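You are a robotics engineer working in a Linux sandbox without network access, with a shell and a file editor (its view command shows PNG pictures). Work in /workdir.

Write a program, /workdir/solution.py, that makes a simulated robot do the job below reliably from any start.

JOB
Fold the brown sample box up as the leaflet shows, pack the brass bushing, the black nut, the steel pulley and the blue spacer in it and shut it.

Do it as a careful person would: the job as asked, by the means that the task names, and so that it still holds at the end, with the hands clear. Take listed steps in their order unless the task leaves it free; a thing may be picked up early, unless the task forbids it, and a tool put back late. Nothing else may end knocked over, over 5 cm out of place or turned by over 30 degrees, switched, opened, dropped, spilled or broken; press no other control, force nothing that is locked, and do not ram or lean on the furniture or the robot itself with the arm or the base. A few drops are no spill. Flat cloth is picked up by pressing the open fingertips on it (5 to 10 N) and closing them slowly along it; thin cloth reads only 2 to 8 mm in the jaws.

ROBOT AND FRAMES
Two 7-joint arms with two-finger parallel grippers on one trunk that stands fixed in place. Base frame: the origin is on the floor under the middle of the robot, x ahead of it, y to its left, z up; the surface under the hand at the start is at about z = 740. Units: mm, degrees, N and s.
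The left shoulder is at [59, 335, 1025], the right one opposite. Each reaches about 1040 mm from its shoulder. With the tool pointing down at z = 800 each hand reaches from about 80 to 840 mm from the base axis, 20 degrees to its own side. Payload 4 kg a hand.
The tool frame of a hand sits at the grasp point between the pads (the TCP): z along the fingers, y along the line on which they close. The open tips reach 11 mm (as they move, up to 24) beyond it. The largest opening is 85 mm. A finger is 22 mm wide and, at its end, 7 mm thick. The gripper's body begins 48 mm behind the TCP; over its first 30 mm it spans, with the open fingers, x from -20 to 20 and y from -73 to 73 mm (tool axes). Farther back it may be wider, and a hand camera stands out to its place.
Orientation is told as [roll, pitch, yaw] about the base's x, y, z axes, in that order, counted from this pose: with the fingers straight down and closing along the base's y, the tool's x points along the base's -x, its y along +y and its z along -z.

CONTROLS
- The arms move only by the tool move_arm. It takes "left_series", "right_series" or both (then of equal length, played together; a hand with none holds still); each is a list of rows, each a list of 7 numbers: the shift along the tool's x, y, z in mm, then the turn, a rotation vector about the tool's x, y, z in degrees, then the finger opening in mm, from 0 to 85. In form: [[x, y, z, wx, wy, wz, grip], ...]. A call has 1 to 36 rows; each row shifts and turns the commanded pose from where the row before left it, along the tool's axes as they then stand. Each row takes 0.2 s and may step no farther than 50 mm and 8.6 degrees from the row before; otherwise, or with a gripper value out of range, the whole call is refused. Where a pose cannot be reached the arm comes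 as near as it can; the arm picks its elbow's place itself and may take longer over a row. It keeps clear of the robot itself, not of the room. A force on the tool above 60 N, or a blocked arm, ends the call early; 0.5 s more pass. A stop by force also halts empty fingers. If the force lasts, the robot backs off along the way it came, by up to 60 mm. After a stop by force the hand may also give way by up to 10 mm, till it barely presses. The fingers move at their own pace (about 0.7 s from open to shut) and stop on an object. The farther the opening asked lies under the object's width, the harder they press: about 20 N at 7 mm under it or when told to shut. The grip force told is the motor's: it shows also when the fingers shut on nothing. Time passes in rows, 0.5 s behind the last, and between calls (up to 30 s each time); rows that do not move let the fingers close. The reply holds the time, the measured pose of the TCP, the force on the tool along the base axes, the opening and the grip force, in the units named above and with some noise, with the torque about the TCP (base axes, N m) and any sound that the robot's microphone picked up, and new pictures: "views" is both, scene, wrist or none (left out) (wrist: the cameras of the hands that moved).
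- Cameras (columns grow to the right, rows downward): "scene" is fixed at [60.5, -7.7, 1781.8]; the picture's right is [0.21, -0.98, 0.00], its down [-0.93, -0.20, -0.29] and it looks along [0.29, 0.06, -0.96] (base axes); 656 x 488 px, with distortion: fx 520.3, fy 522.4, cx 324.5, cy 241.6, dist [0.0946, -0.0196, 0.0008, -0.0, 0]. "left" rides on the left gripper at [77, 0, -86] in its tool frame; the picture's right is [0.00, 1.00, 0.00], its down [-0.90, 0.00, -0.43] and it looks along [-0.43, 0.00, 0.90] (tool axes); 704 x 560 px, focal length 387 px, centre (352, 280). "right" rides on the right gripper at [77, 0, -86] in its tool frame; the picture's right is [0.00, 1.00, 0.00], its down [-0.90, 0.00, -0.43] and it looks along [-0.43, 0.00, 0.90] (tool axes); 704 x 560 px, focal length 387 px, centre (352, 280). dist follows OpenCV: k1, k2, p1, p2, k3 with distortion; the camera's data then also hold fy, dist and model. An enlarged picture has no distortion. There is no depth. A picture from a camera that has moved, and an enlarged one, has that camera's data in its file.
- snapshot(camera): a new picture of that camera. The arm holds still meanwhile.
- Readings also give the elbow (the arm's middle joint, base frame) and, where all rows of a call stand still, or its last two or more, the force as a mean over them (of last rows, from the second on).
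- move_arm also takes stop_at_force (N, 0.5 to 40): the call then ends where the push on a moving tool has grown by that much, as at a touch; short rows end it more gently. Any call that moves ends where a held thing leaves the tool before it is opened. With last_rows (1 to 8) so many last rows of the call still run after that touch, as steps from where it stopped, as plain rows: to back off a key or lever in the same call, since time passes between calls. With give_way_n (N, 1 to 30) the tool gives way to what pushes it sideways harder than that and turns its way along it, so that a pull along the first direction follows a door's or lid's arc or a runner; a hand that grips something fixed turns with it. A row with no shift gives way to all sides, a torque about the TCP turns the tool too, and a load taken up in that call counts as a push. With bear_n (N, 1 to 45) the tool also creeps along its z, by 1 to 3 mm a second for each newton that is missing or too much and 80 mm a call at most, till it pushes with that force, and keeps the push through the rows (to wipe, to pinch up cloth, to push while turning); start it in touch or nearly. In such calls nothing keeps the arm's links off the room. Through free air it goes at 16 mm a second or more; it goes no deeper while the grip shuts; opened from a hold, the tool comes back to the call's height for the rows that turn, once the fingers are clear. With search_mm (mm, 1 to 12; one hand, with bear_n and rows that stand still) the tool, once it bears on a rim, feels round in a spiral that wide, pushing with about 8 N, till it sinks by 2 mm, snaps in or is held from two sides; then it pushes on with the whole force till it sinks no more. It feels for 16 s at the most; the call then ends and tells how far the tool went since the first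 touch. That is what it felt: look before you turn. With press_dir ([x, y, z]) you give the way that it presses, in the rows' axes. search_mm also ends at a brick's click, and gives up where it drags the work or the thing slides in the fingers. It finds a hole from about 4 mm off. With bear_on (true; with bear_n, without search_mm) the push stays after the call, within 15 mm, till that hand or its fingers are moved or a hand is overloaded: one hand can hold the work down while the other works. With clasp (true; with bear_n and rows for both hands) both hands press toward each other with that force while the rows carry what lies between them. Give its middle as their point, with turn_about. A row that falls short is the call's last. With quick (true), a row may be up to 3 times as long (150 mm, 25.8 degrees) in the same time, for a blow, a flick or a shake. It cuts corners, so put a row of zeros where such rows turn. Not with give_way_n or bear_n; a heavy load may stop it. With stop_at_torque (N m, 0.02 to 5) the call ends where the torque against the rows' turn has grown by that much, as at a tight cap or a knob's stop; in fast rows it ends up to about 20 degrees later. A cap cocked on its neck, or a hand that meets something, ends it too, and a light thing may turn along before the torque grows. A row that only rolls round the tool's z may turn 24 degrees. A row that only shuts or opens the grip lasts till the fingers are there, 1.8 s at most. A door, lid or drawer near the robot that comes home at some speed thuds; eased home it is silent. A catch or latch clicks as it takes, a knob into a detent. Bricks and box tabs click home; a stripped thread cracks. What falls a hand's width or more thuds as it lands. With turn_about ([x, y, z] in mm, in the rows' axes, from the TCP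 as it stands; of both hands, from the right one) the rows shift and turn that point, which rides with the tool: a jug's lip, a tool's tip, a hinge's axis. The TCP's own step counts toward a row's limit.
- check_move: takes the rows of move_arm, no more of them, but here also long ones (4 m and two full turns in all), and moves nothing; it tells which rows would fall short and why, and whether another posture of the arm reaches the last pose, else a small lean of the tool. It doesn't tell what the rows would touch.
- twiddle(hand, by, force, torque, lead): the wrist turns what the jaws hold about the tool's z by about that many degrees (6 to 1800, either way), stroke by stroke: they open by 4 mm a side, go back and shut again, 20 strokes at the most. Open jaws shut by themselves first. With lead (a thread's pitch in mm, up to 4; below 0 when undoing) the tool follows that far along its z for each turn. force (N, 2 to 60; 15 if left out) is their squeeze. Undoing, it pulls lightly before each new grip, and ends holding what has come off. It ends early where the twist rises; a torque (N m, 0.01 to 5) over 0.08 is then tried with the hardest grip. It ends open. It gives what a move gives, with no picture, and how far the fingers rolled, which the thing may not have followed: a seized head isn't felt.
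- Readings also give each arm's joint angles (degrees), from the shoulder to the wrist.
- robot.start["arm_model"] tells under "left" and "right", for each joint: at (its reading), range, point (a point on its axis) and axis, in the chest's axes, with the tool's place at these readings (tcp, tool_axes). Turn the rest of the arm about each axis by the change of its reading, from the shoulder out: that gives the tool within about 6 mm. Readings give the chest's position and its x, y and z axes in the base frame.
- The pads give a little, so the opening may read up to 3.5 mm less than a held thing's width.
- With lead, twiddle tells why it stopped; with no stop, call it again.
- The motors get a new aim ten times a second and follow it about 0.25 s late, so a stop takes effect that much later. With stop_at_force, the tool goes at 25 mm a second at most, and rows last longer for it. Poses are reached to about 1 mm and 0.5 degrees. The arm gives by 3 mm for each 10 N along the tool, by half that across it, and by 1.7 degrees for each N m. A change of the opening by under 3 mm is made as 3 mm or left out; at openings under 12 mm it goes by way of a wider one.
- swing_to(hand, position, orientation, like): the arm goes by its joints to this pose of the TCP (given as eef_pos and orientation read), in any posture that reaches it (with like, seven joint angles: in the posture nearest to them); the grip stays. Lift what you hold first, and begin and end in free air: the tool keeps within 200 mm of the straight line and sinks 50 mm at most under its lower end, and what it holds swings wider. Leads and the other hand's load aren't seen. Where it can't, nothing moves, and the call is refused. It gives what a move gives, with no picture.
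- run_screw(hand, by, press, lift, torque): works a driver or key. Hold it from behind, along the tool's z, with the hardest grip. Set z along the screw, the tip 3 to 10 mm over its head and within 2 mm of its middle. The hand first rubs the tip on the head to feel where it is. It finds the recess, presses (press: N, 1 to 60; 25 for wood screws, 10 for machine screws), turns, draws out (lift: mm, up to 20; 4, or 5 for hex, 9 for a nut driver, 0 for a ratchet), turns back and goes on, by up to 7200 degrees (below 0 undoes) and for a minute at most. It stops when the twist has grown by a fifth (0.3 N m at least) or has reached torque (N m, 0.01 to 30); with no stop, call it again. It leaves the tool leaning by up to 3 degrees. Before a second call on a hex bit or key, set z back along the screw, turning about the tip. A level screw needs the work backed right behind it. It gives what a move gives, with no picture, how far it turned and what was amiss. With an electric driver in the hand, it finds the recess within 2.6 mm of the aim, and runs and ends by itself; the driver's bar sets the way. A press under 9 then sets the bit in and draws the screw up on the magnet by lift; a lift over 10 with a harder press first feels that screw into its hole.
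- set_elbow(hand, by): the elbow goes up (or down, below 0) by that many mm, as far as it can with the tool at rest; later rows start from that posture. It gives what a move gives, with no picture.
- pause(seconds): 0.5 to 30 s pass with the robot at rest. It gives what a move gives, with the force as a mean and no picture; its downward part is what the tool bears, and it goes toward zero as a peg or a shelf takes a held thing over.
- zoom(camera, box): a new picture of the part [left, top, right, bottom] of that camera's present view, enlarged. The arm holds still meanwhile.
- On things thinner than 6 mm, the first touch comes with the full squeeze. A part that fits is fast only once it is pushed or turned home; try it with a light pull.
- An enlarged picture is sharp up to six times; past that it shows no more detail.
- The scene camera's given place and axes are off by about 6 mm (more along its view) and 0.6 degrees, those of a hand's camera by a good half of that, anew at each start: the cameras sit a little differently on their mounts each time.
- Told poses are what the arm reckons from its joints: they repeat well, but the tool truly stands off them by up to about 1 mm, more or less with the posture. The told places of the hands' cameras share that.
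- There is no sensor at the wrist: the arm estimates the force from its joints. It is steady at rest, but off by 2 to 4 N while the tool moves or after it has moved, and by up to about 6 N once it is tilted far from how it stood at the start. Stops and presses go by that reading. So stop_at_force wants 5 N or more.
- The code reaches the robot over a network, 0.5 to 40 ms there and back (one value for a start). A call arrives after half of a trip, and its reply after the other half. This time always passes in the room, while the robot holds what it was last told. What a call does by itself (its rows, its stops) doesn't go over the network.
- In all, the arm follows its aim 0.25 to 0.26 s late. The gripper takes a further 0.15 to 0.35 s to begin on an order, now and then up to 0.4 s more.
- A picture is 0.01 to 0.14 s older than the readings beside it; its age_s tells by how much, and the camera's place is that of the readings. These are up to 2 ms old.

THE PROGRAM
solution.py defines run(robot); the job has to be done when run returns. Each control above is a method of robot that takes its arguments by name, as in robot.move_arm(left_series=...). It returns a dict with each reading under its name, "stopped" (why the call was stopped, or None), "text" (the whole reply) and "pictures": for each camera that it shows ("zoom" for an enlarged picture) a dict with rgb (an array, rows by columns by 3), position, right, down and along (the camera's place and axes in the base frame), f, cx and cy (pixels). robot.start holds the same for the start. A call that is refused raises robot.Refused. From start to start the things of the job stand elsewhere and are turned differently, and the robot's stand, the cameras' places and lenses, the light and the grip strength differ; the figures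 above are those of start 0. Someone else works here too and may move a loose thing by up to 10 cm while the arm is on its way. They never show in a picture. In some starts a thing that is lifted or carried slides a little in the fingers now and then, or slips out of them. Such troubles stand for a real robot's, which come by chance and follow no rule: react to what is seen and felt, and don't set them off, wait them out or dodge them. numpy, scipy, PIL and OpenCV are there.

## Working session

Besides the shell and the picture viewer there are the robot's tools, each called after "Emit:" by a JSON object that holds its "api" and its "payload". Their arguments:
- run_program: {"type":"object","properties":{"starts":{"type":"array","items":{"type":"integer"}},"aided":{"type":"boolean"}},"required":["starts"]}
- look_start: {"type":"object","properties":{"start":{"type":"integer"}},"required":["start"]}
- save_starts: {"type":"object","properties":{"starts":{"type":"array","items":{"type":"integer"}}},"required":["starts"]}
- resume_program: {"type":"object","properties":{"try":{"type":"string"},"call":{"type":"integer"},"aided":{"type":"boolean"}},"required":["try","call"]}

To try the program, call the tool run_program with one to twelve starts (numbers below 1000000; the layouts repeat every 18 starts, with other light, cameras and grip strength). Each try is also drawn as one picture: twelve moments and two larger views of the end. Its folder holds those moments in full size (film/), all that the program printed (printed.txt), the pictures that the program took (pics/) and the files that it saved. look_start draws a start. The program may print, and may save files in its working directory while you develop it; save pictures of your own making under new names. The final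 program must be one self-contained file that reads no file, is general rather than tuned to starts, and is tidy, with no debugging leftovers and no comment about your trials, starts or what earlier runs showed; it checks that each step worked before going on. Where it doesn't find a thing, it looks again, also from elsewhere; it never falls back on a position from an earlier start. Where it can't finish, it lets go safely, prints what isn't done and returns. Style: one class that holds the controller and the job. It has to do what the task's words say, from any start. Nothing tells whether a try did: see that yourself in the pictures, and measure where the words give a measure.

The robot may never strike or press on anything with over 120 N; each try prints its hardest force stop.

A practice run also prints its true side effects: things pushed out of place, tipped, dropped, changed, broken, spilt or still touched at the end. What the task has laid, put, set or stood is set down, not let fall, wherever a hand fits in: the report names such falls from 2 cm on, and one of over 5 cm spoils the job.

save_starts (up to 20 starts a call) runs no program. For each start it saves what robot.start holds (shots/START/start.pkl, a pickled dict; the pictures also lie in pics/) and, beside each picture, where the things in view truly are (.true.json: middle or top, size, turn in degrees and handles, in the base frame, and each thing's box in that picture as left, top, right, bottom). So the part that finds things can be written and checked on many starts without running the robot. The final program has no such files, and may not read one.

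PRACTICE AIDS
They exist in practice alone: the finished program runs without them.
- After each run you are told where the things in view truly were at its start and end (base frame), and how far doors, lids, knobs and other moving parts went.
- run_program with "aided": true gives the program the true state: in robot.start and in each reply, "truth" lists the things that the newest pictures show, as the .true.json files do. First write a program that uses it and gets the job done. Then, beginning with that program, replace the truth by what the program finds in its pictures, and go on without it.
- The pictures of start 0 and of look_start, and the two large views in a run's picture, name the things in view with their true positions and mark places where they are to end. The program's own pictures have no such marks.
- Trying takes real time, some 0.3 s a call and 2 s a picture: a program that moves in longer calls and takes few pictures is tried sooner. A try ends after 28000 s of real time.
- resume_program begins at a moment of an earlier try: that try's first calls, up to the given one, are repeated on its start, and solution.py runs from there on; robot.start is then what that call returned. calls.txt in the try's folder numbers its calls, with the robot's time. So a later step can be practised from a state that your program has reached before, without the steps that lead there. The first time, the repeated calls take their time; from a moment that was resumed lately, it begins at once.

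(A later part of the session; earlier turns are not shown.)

Emit:
{"api": "run_program", "payload": {"starts": [3], "aided": true}}

```text
start 3: the program ran to its end; ended at 301 s after 148 calls; force stops 0; side effects: none; picture: runs/049_start3/film.png
truly, at the start (base frame, mm): brown sample box middle [385.0, 141.0, 741.0], turned 5.0 degrees; brass bushing middle [518.0, 502.0, 750.0], turned -176.0 degrees; brown sample box inside top [385.0, 143.0, 743.0], turned 5.0 degrees; black nut middle [575.0, 376.0, 748.0], turned -138.0 degrees; steel pulley middle [382.0, -255.0, 749.0], turned 53.0 degrees; blue spacer middle [620.0, 88.0, 749.0], turned -141.0 degrees; brown sample box inner wall middle [397.0, -14.0, 741.0], turned to 0.0 degrees (shut 90.0, open 0.0); brown sample box wall top middle [395.0, 13.0, 741.0], turned to -0.0 degrees (shut 90.0, open 0.0); brown sample box right front ear middle [498.0, 47.0, 741.0], turned to -0.0 degrees (shut 90.0, open 0.0); brown sample box front wall middle [393.0, 40.0, 741.0], turned to -0.0 degrees (shut 90.0, open 0.0); brown sample box right lid wing middle [464.0, 347.0, 741.0], turned to 0.0 degrees (shut 90.0, open 0.0); brown sample box lid flap middle [362.0, 427.0, 741.0], turned to 0.0 degrees (shut 90.0, open 0.0); brown sample box lid middle [369.0, 336.0, 741.0], turned to 0.0 degrees (shut 90.0, open 0.0); brown sample box left front ear middle [288.0, 30.0, 741.0], turned to -0.0 degrees (shut 90.0, open 0.0); brown sample box right back ear middle [482.0, 249.0, 741.0], turned to 0.0 degrees (shut 90.0, open 0.0); brown sample box right side middle [490.0, 149.0, 741.0], turned to -0.0 degrees (shut 90.0, open 0.0)
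truly, at the end (base frame, mm): brown sample box middle [438.0, -30.0, 742.0], turned 1.0 degrees; brass bushing middle [518.0, 502.0, 750.0], turned -176.0 degrees; brown sample box inside top [438.0, -28.0, 743.0], turned 1.0 degrees; black nut middle [575.0, 376.0, 748.0], turned -138.0 degrees; steel pulley middle [380.0, -324.0, 749.0], turned 52.0 degrees; blue spacer middle [641.0, -68.0, 749.0], turned -141.0 degrees; brown sample box left front ear middle [345.0, -131.0, 765.0], turned to -24.6 degrees (shut 90.0, open 0.0); brown sample box lid flap middle [434.0, 257.0, 742.0], turned to 0.5 degrees (shut 90.0, open 0.0); brown sample box wall top middle [440.0, -158.0, 742.0], turned to -0.0 degrees (shut 90.0, open 0.0); brown sample box inner wall middle [440.0, -185.0, 742.0], turned to -0.0 degrees (shut 90.0, open 0.0); brown sample box left side middle [356.0, -31.0, 766.0], turned to 88.8 degrees (shut 90.0, open 0.0); brown sample box front wall middle [440.0, -131.0, 742.0], turned to 0.1 degrees (shut 90.0, open 0.0); brown sample box left lid wing middle [340.0, 168.0, 742.0], turned to 0.9 degrees (shut 90.0, open 0.0); brown sample box lid middle [435.0, 166.0, 742.0], turned to -0.0 degrees (shut 90.0, open 0.0); brown sample box right front ear middle [535.0, -128.0, 765.0], turned to -27.7 degrees (shut 90.0, open 0.0); brown sample box left back ear middle [343.0, 66.0, 765.0], turned to -24.6 degrees (shut 90.0, open 0.0)
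truly, parts that move: brown sample box inner wall turns from 90 (shut) to 0 (open) degrees: 0 at the start, 0 to 0 on the way, -0 at the end; brown sample box wall top turns from 90 (shut) to 0 (open) degrees: -0 at the start, -0 to -0 on the way, -0 at the end; brown sample box right front ear turns from 90 (shut) to 0 (open) degrees: -0 at the start, -57.8 to 0.1 on the way, -27.7 at the end; brown sample box front wall turns from 90 (shut) to 0 (open) degrees: -0 at the start, -0 to 0.2 on the way, 0.1 at the end; brown sample box right lid wing turns from 90 (shut) to 0 (open) degrees: 0 at the start, 0 to 0.9 on the way, 0.8 at the end; brown sample box lid flap turns from 90 (shut) to 0 (open) degrees: 0 at the start, 0 to 0.6 on the way, 0.5 at the end; brown sample box lid turns from 90 (shut) to 0 (open) degrees: 0 at the start, -0.1 to 0 on the way, -0 at the end; brown sample box left front ear turns from 90 (shut) to 0 (open) degrees: -0 at the start, -50.9 to 0.1 on the way, -24.6 at the end
18 seen 1.00 : err[-0.3  1.2  0.1] 
18 edge 244.0 far 680.0 site 430.0 [1.14, 1.14, 1.09, 1.04]: err[-0.3  1.2  0.1] 
== sliding the blank to its site @18 t=39
== setting the steel pulley aside @18 t=39
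21   part lley 0.72 [0.5 1. ]
23   part lley 0.87 [-0.5  1.5]
27 width 43.7: err[-0.3  1.2  0.1] 
29 down 2.5: err[-0.5  1.1 -0.1] 
33   part lley 0.71 [0.5 2. ]
37 seen 1.00 : err[-0.2  1.4  0.1] 
== setting the blue spacer aside @37 t=65
40   part acer 0.99 [-0.5  0. ]
42   part acer 0.97 [ 0. -1.]
46 width 41.4: err[-0.2  1.4  0. ] 
48 down 3.0: err[-0.2  1.4  0. ] 
52   part acer 0.96 [-0.5  0.5]
  !swing 54 left sag 0 dev [84.3 31.8 86. ] err 0.6 t 5.6 [ -7.8 -12.6  -7.5 128.5 -10.2  50.4   4.9]
56 seen 1.00 : err[-0.5  1.   0.1] 
62 press 6.0 tip -0.7: err[-0.5  0.6 -0.2] r[-1 -2  9]
63 confirm 1.00 0.0: err[-0.5  0.7 -0.2] r[-1 -2  9]
68 press 4.3 tip -1.1: err[-0.5  0.4  0. ] l[0 0 8] r[-1 -2  9]
76 seen 0.99 : err[-0.2  1.8  0.2] 
== sliding the blank to its site @76 t=131
83 press 4.3 tip -0.8: err[-0.   1.7  0.2] r[-3 -1  7]
84 confirm 0.99 0.2: err[-0.2  1.9  0.2] r[-3 -1  7]
90 press 6.0 tip -1.4: err[-0.4  1.7  0.2] l[-2 -1  8] r[-2 -1  7]
98 seen 0.99 : err[-0.4  1.9 -0. ] 
== folding the far side @98 t=164
104 press 18.9 tip -1.6: err[-0.5  1.7 -0. ] r[-6 -4 37]
105 confirm 0.99 0.3: err[-0.5  2.  -0. ] r[-6 -4 37]
109 given 0.7: rs=4 err[ 0.1  0.9 -0.2] l[16 -1 -1] r[-6 -4 36]
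111 lifted 6.0: rs=50 err[ 0.5  0.3 -0.6] l[11 -1  4] r[-7 -3 37]
116 folded: rs=155 rbe=-58 rfe=-58 err[ 0.3  0.3 -0.6] l[2 0 8] r[-7 -2 36]
123 seen 0.99 fs:90/90 ffe:-28/-28 fbe:-28/nan: rfe=-28 rs=90 err[-0.   1.6 -0.1] 
== folding the near side @123 t=230
129 press 20.6 tip -1.5: rbe=-28 err[-0.1  1.3  0.2] r[-9 -6 36]
130 confirm 1.00 0.8: err[-0.   2.1  0.2] r[-9 -6 36]
134 given 3.8: err[-4.3  0.5 -0.2] l[-12  -1   2] r[-4 -3 34]
136 lifted 11.3: ls=43 err[-10.3  -0.1  -0.2] l[-14   1   6] r[ 3  0 31]
141 folded: ls=152 lbe=-51 lfe=-51 err[-10.3  -0.1  -0.2] l[-1  1  8] r[ 3 -1 31]
148 seen 0.96 ns:90/89 nfe:-25/-25 nbe:42/-25: lfe=-25 ls=89 lbe=-25 err[-0.1  1.7  0.2] 
== end @148 t=301
real 599
```

```bash
cd /workdir; ls -la . dev; wc -l dev/box.py
```

```text
.:
total 36
drwxr-xr-x  7 agent agent 4096 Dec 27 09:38 .
drwxr-xr-x 22 root  root  4096 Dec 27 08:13 ..
drwxr-xr-x  4 agent agent 4096 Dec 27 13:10 dev
drwxr-xr-x  2 agent agent 4096 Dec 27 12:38 pics
drwxr-xr-x 52 agent agent 4096 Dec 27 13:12 runs
drwxr-xr-x 40 agent agent 4096 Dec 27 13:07 shots
-rw-r--r--  1 agent agent  180 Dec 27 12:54 solution.py
drwxr-xr-x  3 agent agent 4096 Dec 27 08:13 start0

dev:
total 188
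drwxr-xr-x 4 agent agent  4096 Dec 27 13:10 .
drwxr-xr-x 7 agent agent  4096 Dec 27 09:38 ..
drwxr-xr-x 2 agent agent  4096 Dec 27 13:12 __pycache__
-rw-r--r-- 1 agent agent 52348 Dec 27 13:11 box.py
-rw-r--r-- 1 agent agent   707 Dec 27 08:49 cat.py
-rw-r--r-- 1 agent agent  5287 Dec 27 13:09 devrun.py
-rwxr-xr-x 1 agent agent   251 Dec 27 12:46 go.sh
-rw-r--r-- 1 agent agent 26216 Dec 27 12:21 job.py
-rw-r--r-- 1 agent agent 26216 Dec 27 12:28 job_v1.py
-rw-r--r-- 1 agent agent  7252 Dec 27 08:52 lib.py
-rw-r--r-- 1 agent agent  1132 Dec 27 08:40 map.py
-rw-r--r-- 1 agent agent   935 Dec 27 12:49 off.py
drwxr-xr-x 2 agent agent  4096 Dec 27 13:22 state
-rw-r--r-- 1 agent agent  1103 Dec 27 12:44 t1.py
-rw-r--r-- 1 agent agent   852 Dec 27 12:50 t2.py
-rw-r--r-- 1 agent agent   591 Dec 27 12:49 t3.py
-rw-r--r-- 1 agent agent   365 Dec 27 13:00 t4.py
-rw-r--r-- 1 agent agent  1218 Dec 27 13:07 t5.py
-rw-r--r-- 1 agent agent   602 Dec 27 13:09 t6.py
-rw-r--r-- 1 agent agent   505 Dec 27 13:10 t7.py
-rw-r--r-- 1 agent agent  1405 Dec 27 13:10 t8.py
1001 dev/box.py
```

```bash
cd /workdir; sed -n 1,420p dev/box.py
```

```text
"""Folds the sample box up as its leaflet shows, packs the four parts in it and shuts it.

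Box frame: origin on the table under the middle of the box's floor, x away from the robot, y from the
front wall to the lid, z up. The front hand works on the front wall's side, the back hand on the lid's.
"""
from types import SimpleNamespace

import cv2
import numpy as np
from scipy import ndimage, optimize, signal
from scipy.spatial.transform import Rotation

X, Y, Z = np.eye(3)
HANDS = {"left": 1, "right": -1}
SIDES = {"far": 1, "near": -1}
TOOL_AT_ZERO = np.diag([-1.0, 1.0, -1.0])
EASY_POSTURE = [25.0, 24.0, 12.0, 108.0, -8.0, 51.0, -10.0]
OPEN, SHUT = 85.0, 0.0
FINGER_HALF, FINGER_THICK = 11.0, 6.0
CAMERA = np.array([77.0, 0.0, -86.0])
WRIST, NEAREST_WRIST, FARTHEST_WRIST = 311.0, 255.0, 720.0

CARD = 3.0
SIDE_X, BASE_Y, EAR_Y, LID_X, FLAP_Y = 81.6, 76.7, 73.3, 77.5, 267.5
WALL, RIM, INNER, LID, WING, FLAP = 47.8, 6.8, 45.5, 143.0, 39.5, 40.5


def both_halves(half):
    return half + [(-x, y) for x, y in reversed(half)]


def blank_panels():
    """For each panel: the panel it hangs on, the middle of its crease and its outline in the flat blank."""
    panels = {
        "floor": (None, None, both_halves([(81.6, -76.7), (81.6, 76.7)])),
        "front wall": ("floor", (0, -76.7), both_halves([(83, -76.7), (83, -124.7)])),
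        "rim": ("front wall", (0, -124.7), both_halves([(78.5, -124.7), (78.5, -131.5)])),
        "inner wall": ("rim", (0, -131.5), both_halves([(78.5, -131.5), (75.5, -177)])),
        "back wall": ("floor", (0, 76.7), both_halves([(81.5, 76.7), (81.5, 124.5)])),
        "lid": ("back wall", (0, 124.5), both_halves([(77.5, 124.5), (77.5, 267.5)])),
        "flap": ("lid", (0, 267.5), both_halves([(72, 267.5), (61, 308)])),
    }
    for side, sign in SIDES.items():
        for name, parent, (x, y), outline in (
            ("side", "floor", (81.6, 0), [(81.6, -73.3), (129.3, -73.3), (129.3, 73.3), (81.6, 73.3)]),
            ("front ear", side + " side", (0, -73.3),
             [(84, -73.3), (127.3, -73.3), (127.3, -113), (117.5, -132.5), (84, -132.5)]),
            ("back ear", side + " side", (0, 73.3), [(84, 73.3), (127.3, 73.3), (127.3, 110), (117.5, 128), (84, 128)]),
            ("tab", "inner wall", (0, -177), [(28, -177), (62, -177), (60, -180), (30, -180)]),
            ("wing", "lid", (77.5, 0),
             [(77.5, 131), (82, 131), (94, 138.5), (105.5, 152.5), (117, 175), (117, 246), (77.5, 261)]),
        ):
            panels[f"{side} {name}"] = (parent, (sign * x, y), [(sign * a, b) for a, b in outline])
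    return panels


PANELS = blank_panels()

# Warmth is (red - blue) / (red + blue) and light the brightness, both with the bare table as white.
CARD_WARMTH = 0.17
PARTS = {
    "brass bushing": SimpleNamespace(width=26, bore=16, height=20, warmth=(0.25, 1), light=(0, 9), slot=(-30, -26)),
    "black nut": SimpleNamespace(width=40, bore=20, height=17, warmth=(-0.25, 0.1), light=(0, 0.5), slot=(30, -26)),
    "steel pulley": SimpleNamespace(width=44, bore=11, height=18, warmth=(-0.14, -0.02), light=(0.4, 9), slot=(-31, 30)),
    "blue spacer": SimpleNamespace(width=42, bore=26, height=18, warmth=(-1, -0.18), light=(0.15, 9), slot=(31, 30)),
}
MAP_CORNER, MAP_SIZE = np.array([100.0, -640.0]), np.array([800.0, 1280.0])
CELL, FINE_CELL = 4.0, 1.5
GRASP_HEIGHT, CARRY_HEIGHT = 5.0, 70.0


def sin(deg):
    return np.sin(np.radians(deg))


def cos(deg):
    return np.cos(np.radians(deg))


def unit(v):
    return np.asarray(v, float) / np.linalg.norm(v)


def turn(axis, deg):
    return cv2.Rodrigues(unit(axis) * np.radians(deg))[0]


def span(a, b, step):
    return np.linspace(a, b, max(2, int(np.ceil(abs(b - a) / step)) + 1))


def tool_axes(along, camera):
    z = unit(along)
    x = unit(camera - np.dot(camera, z) * z)
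    return np.column_stack([x, np.cross(z, x), z])


def reach(opening):
    """How far the fingertips stand beyond the TCP at this opening."""
    return np.sqrt(57.5 ** 2 - (opening / 2 - 5.5) ** 2) - 33.0


def painted(shape, outlines):
    mask = np.zeros(shape, np.uint8)
    for outline in outlines:
        cv2.fillConvexPoly(mask, cv2.convexHull(np.int32(np.round(outline * 8))), 1, shift=3)
    return mask


def sampled(image, pixels):
    return ndimage.map_coordinates(image, [pixels[..., 1], pixels[..., 0]], order=1, cval=np.nan)


class BoxJob:
    def __init__(self, robot):
        self.robot = robot
        self.state = dict(robot.start)
        self.aim = {hand: self.measured(hand) for hand in HANDS}
        self.grip = {hand: OPEN for hand in HANDS}
        self.white = {}
        self.mount = {hand: np.zeros(6) for hand in HANDS}
        self.table = 740.3
        self.box = {"x": 0.0, "y": 0.0, "yaw": 0.0, "rocked": False, **{name: 0.0 for name in PANELS}}
        self.parts = dict.fromkeys(PARTS)
        self.packed = set()
        self.blocked = self.far_limit = self.site = self.front = self.back = None

    # ------------------------------------------------------------------ controller

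    def call(self, name, **arguments):
        reply = getattr(self.robot, name)(**arguments)
        self.state.update(reply)
        return reply

    def measured(self, hand):
        rotation = Rotation.from_euler("xyz", self.state[hand + "_orientation"], degrees=True)
        return np.array(self.state[hand + "_eef_pos"], float), rotation.as_matrix() @ TOOL_AT_ZERO

    @staticmethod
    def other(hand):
        return "right" if hand == "left" else "left"

    def force(self, hand):
        return np.array(self.state[hand + "_contact_force"], float)

    def tip(self, hand):
        p, R = self.measured(hand)
        return p + R[:, 2] * reach(self.grip[hand])

    def here(self, hand, shift=(0, 0, 0), opening=None):
        """The commanded pose, shifted. A pose is (fingertip, tool axes, opening)."""
        p, R = self.aim[hand]
        opening = self.grip[hand] if opening is None else opening
        return p + R[:, 2] * reach(opening) + shift, R, opening

    def rows(self, hand, path, step):
        p, R = self.aim[hand]
        rows = []
        for tip, axes, opening in path:
            shift = tip - axes[:, 2] * reach(opening) - p
            spin = Rotation.from_matrix(R.T @ axes).as_rotvec(degrees=True)
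            n = max(1, int(np.ceil(max(np.linalg.norm(shift) / step, np.linalg.norm(spin) / 8))))
            for _ in range(n):
                row = [*(R.T @ shift / n), *(spin / n), opening]
                p, R = p + shift / n, R @ Rotation.from_rotvec(spin / n, degrees=True).as_matrix()
                rows.append(([float(v) for v in row], p, R))
        return rows

    def play(self, paths, step=40.0, **options):
        """Leads one or both hands through their poses. Returns whether a touch that was asked for ended it."""
        plan = {hand: self.rows(hand, path, step) for hand, path in paths.items()}
        length = max(map(len, plan.values()))
        for rows in plan.values():
            row, p, R = rows[-1]
            rows += [([0.0] * 6 + row[6:], p, R)] * (length - len(rows))
        for first in range(0, length, 36):
            part = {hand: rows[first:first + 36] for hand, rows in plan.items()}
            series = {hand + "_series": [row for row, _, _ in rows] for hand, rows in part.items()}
            stopped = self.call("move_arm", **series, **options)["stopped"]
            for hand, rows in part.items():
                self.grip[hand] = rows[-1][0][6]
                self.aim[hand] = self.measured(hand) if stopped else rows[-1][1:]
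            if stopped and "stop_at_force" in options:
                return True
            if stopped:
                raise InterruptedError(stopped)
        return False

    def move(self, hand, path, step=40.0, **options):
        return self.play({hand: path}, step, **options)

    def wait(self, seconds):
        self.call("pause", seconds=seconds)

    def arm(self, hand, joints):
        """Pose of the TCP, and a point and the axis of each joint, at these joint angles."""
        model = self.state["arm_model"][hand]
        R, t, points, axes = np.eye(3), np.array(self.state["chest position"], float), [], []
        for angle, point, axis in zip(np.subtract(joints, model["at"]), model["point"], model["axis"]):
            step = turn(axis, angle)
            points.append(R @ point + t)
            axes.append(R @ unit(axis))
            R, t = R @ step, t + R @ (point - step @ point)
        return R @ model["tcp"] + t, R @ np.transpose(model["tool_axes"]), np.array(points), np.array(axes)

    def posture(self, hand, p, R):
        """Joint angles for a pose, with the elbow over the arm: off the room's walls and the other arm."""
        sign = HANDS[hand]
        elbow = sign * np.clip(130 + 0.5 * sign * (p - 260 * R[:, 2])[1], 250, 380)
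        low, high = np.transpose(self.state["arm_model"][hand]["range"])
        joints = np.array(EASY_POSTURE)
        for _ in range(60):
            tcp, now, points, axes = self.arm(hand, joints)
            error = np.r_[p - tcp, 300 * Rotation.from_matrix(R @ now.T).as_rotvec(),
                          0.1 * (elbow - points[3, 1]), -10 * np.radians(joints[[0, 2]])]
            sway = np.r_[np.cross(axes[:3], points[3] - points[:3])[:, 1], np.zeros(4)]
            J = np.vstack([np.cross(axes, tcp - points).T, 300 * axes.T, 0.1 * sway, 10 * np.eye(7)[[0, 2]]])
            change = np.degrees(np.linalg.solve(J.T @ J + 100 * np.eye(7), J.T @ error))
            joints = np.clip(joints + change * min(1, 20 / np.abs(change).max()), low + 5, high - 5)
            if np.abs(change).max() < 0.1:
                break
        return joints

    def reaches(self, hand, pose):
        tip, R, _ = pose
        shoulder = self.arm(hand, EASY_POSTURE)[2][1]
        return NEAREST_WRIST < np.linalg.norm(tip - WRIST * R[:, 2] - shoulder) < FARTHEST_WRIST

    def swing(self, hand, pose):
        """Goes through free air by the joints, which keeps the elbow from drifting."""
        tip, R, opening = pose
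        p = tip - R[:, 2] * reach(opening)
        angles = Rotation.from_matrix(R @ TOOL_AT_ZERO).as_euler("xyz", degrees=True)
        try:
            stopped = self.call("swing_to", hand=hand, position=p.tolist(), orientation=angles.tolist(),
                                like=self.posture(hand, p, R).tolist())["stopped"]
        except self.robot.Refused:
            self.move(hand, [pose])
            return
        self.aim[hand] = self.measured(hand) if stopped else (p, R)
        if stopped:
            raise InterruptedError(stopped)

    def raised(self, pose, height=None):
        """The pose, lifted to where a swing passes over the box."""
        if height is None:
            height = max(solid[:, 2].max() for solid in self.solids(self.box).values()) - self.table + 60
        tip, R, opening = pose
        return np.array([*tip[:2], max(tip[2], self.table + max(height, 100))]), R, opening

    def travel(self, hand, goal, height=None):
        """Rises, crosses over the box and comes down on the goal."""
        up = self.raised(self.here(hand), height)
        self.move(hand, [up, (*up[:2], goal[2])])
        self.swing(hand, self.raised(goal, height))
        if goal[0][2] < self.raised(goal, height)[0][2]:
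            self.move(hand, [goal])

    # ------------------------------------------------------------------ cameras

    def view(self, hand, shot):
        """A hand camera's picture as warmth and light, blanked where the open fingers stand."""
        rgb = cv2.GaussianBlur(shot["rgb"].astype(np.float32), (0, 0), 0.8) + 1
        view = SimpleNamespace(hand=hand, eye=np.array(shot["position"], float), f=shot["f"],
                               axes=np.array([shot["right"], shot["down"], shot["along"]], float),
                               centre=np.array([shot["cx"], shot["cy"]], float))
        if hand not in self.white:
            self.white[hand] = self.table_colour(view, rgb)
        red, green, blue = np.moveaxis(rgb / self.white[hand], 2, 0)
        down, across = (np.indices(red.shape) - view.centre[::-1, None, None]) / view.f
        hidden = (down > 0.12) & (np.abs(across) > 0.29) | (down > 0.62) | self.other_arm(view, red.shape)
        hidden = np.where(hidden, np.nan, 0).astype(np.float32)
        view.warmth, view.light = (red - blue) / (red + blue) + hidden, (red + green + blue) / 3 + hidden
        return view

    def other_arm(self, view, shape):
        hand = self.other(view.hand)
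        tip, R = self.tip(hand), self.measured(hand)[1]
        spine = [(tip - R[:, 2] * d, np.interp(d, [0, 40, 85], [20 + self.grip[hand] / 2, 45, 70])) for d in range(0, 380, 10)]
        spine += [(tip - R[:, 2] * d + R[:, 0] * CAMERA[0], 32) for d in range(100, 220, 20)]
        mask = np.zeros(shape, np.uint8)
        for centre, radius in spine:
            depth = (centre - view.eye) @ view.axes[2]
            if depth > 1.5 * radius:
                cv2.circle(mask, np.int32(self.project(view, centre)).tolist(), int(view.f * radius / depth), 1, -1)
        return mask > 0

    def table_colour(self, view, rgb):
        pixels = self.project(view, self.grid((300, -480), (300, 960), 6))
        colours = np.stack([sampled(rgb[..., k], pixels) for k in range(3)], -1).reshape(-1, 3)
        colours = colours[colours[:, 1] > 0.6 * np.nanpercentile(colours[:, 1], 80)]
        warmth = (colours[:, 0] - colours[:, 2]) / (colours[:, 0] + colours[:, 2])
        return np.median(colours[warmth < np.percentile(warmth, 20) + CARD_WARMTH / 2], 0)

    def look(self, *hands):
        return [self.view(hand, self.call("snapshot", camera=hand)["pictures"][hand]) for hand in hands]

    def project(self, view, points, mount=None):
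        shift, spin = np.split((mount or self.mount)[view.hand], 2)
        seen = ((points - view.eye) @ view.axes.T - shift) @ cv2.Rodrigues(np.radians(spin))[0]
        return view.centre + view.f * seen[..., :2] / np.maximum(seen[..., 2:], 20)

    def grid(self, corner, size, cell):
        x, y = np.meshgrid(*(c + np.arange(0, s, cell) for c, s in zip(corner, size)), indexing="ij")
        return np.stack([x, y, np.full(x.shape, self.table)], -1)

    # ------------------------------------------------------------------ seeing the box

    @staticmethod
    def heading(box):
        return turn(Z, box["yaw"]) * [np.copysign(1, cos(box["yaw"])), 1, 1]

    def at(self, x, y, z=0.0):
        return np.array([self.box["x"], self.box["y"], self.table]) + self.way(x, y, z)

    def way(self, x, y, z=0.0):
        return self.heading(self.box) @ np.array([x, y, z], float)

    def local(self, spot):
        return (np.array([*spot[:2], self.table]) - self.at(0, 0)) @ self.heading(self.box)

    def solids(self, box):
        """Corners of each panel's two faces in the base frame."""
        rock = turn(-X, box["back wall"] * box["rocked"])
        pivot, heading = np.array([0, BASE_Y, CARD / 2]), self.heading(box)
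        frames = {"floor": (heading @ rock, heading @ (pivot - rock @ pivot) + [box["x"], box["y"], self.table])}
        solids = {}
        for name, (parent, crease, outline) in PANELS.items():
            if parent:
                R, t = frames[parent]
                hinge, fold = np.array([*crease, CARD / 2]), turn([crease[1], -crease[0], 0], box[name])
                frames[name] = R @ fold, t + R @ (hinge - fold @ hinge)
            R, t = frames[name]
            solids[name] = np.array([(x, y, z) for z in (0, CARD) for x, y in outline]) @ R.T + t
        return solids

    @staticmethod
    def cardness(view):
        """1 where a picture shows card, -1 where it shows something else, 0 where it is dark or hidden."""
        card = np.clip(3 - 6 * np.abs(view.warmth / CARD_WARMTH - 1), -1, 1)
        return np.nan_to_num(card * (view.light > 0.25))

    def place_box(self, views, turns):
        """Slides and turns the model over the table to where its outline covers the most card."""
        points, half = self.grid(MAP_CORNER, MAP_SIZE, CELL), 100
        maps = [np.nan_to_num(sampled(self.cardness(v), self.project(v, points))) for v in views]
        middle, best = np.array([self.box["x"], self.box["y"]]), -np.inf
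        for yaw in self.box["yaw"] + turns:
            solids, score = self.solids({**self.box, "yaw": yaw}).values(), 0
            for view, card in zip(views, maps):
                cast = [view.eye + (s - view.eye) * (self.table - view.eye[2]) / (s[:, 2:] - view.eye[2]) for s in solids]
                shadow = painted((2 * half + 1,) * 2, [(c[:, 1::-1] - middle[::-1]) / CELL + half for c in cast])
                score = score + signal.fftconvolve(card, shadow[::-1, ::-1], "same")
            if score.max() > best:
                best, found = score.max(), (*points.reshape(-1, 3)[score.argmax(), :2], yaw)
        self.box.update(zip(("x", "y", "yaw"), found))

    def scan_angle(self, views, name, angles):
        """Sets a crease to the angle at which the outline covers the most card, or leaves it where none shows."""
        cards = [self.cardness(view) for view in views]

        def cover(angle):
            solids = self.solids({**self.box, name: angle}).values()
            return sum((card * painted(card.shape, [self.project(view, s) for s in solids])).sum()
                       for view, card in zip(views, cards)) - 4 * abs(angle - self.box[name])

        self.box[name] = max([self.box[name], *angles], key=cover)

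    def edges(self, view, search):
        """Points on the model's outline in a picture, each with the card's edge that is seen nearest to it."""
        corners = [self.project(view, solid) for solid in self.solids(self.box).values()]
        covered = painted(view.warmth.shape, corners).astype(np.float32)
        rows, first = [], 0
        for pixels in corners:
            hull = cv2.convexHull(np.float32(pixels), returnPoints=False).ravel()
            for a, b in zip(hull, np.roll(hull, -1)):
                count = int(min(np.linalg.norm(pixels[b] - pixels[a]), 800) / 4)
                rows += [(first + a, first + b, (k + 0.5) / count) for k in range(count)]
            first += len(pixels)
        a, b, share = np.transpose(rows)
        a, b, share, pixels = a.astype(int), b.astype(int), share[:, None], np.vstack(corners)
        run = pixels[b] - pixels[a]
        points, normals = pixels[a] + share * run, run[:, ::-1] * [1, -1] / np.linalg.norm(run, axis=1)[:, None]
        offsets = np.arange(-search, search + 0.1, 0.5)
        across = points[:, None] + offsets[:, None] * normals[:, None]
        inside, outside = (sampled(view.warmth, across + k * normals[:, None]) for k in (-1.5, 1.5))
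        drop = (np.clip(inside, 0, CARD_WARMTH) - np.clip(outside, 0, CARD_WARMTH)) / CARD_WARMTH
        keep = (sampled(covered, points + 2 * normals) < 0.1) & np.isfinite(drop).all(1)
        keep &= (sampled(view.light, points + 3 * normals) > 0.3) & (sampled(view.light, points - 4 * normals) > 0.2)
        peak = offsets[np.argmax(np.nan_to_num(drop) * (1 - 0.3 * np.abs(offsets) / search), 1)]
        weight = np.maximum(np.nan_to_num(drop) - 0.25, 0) * (np.abs(offsets - peak[:, None]) <= 2.5)
        gap = (weight * offsets).sum(1) / np.maximum(weight.sum(1), 1e-6)
        seen = weight.max(1) > 0.1
        use = keep & seen
        return SimpleNamespace(a=a[use], b=b[use], share=share[use], normals=normals[use], expected=keep.sum(),
                               points=(points + gap[:, None] * normals)[use], gap=gap[use])

    def fit_box(self, views, names=(), calibrate=False):
        """Fits the model's outline to the card's edges and returns the share of it that then lies on them."""
        names = ["x", "y", "yaw", *names]
        hands = list(HANDS) if calibrate else []
        start = np.r_[[self.box[n] for n in names], np.zeros(6 * len(hands))]
        slack = np.r_[100, 100, 100, [10] * (len(names) - 3), ([3] * 3 + [0.35] * 3) * len(hands)]

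        def model(values):
            return ({**self.box, **dict(zip(names, values))},
                    {**self.mount, **dict(zip(hands, values[len(names):].reshape(-1, 6)))})

        def misfit(values, found):
            box, mount = model(values)
            corners, gaps = np.vstack(list(self.solids(box).values())), []
            for view, e in zip(views, found):
                pixels = self.project(view, corners, mount)
                gaps.append(((pixels[e.a] + e.share * (pixels[e.b] - pixels[e.a]) - e.points) * e.normals).sum(1))
            return np.r_[np.concatenate(gaps), (values - start) / slack]

        values = start
        for search in (12, 8, 4, 3):
            found = [self.edges(view, search) for view in views]
            values = optimize.least_squares(misfit, values, loss="cauchy", f_scale=search / 4, args=(found,),
```

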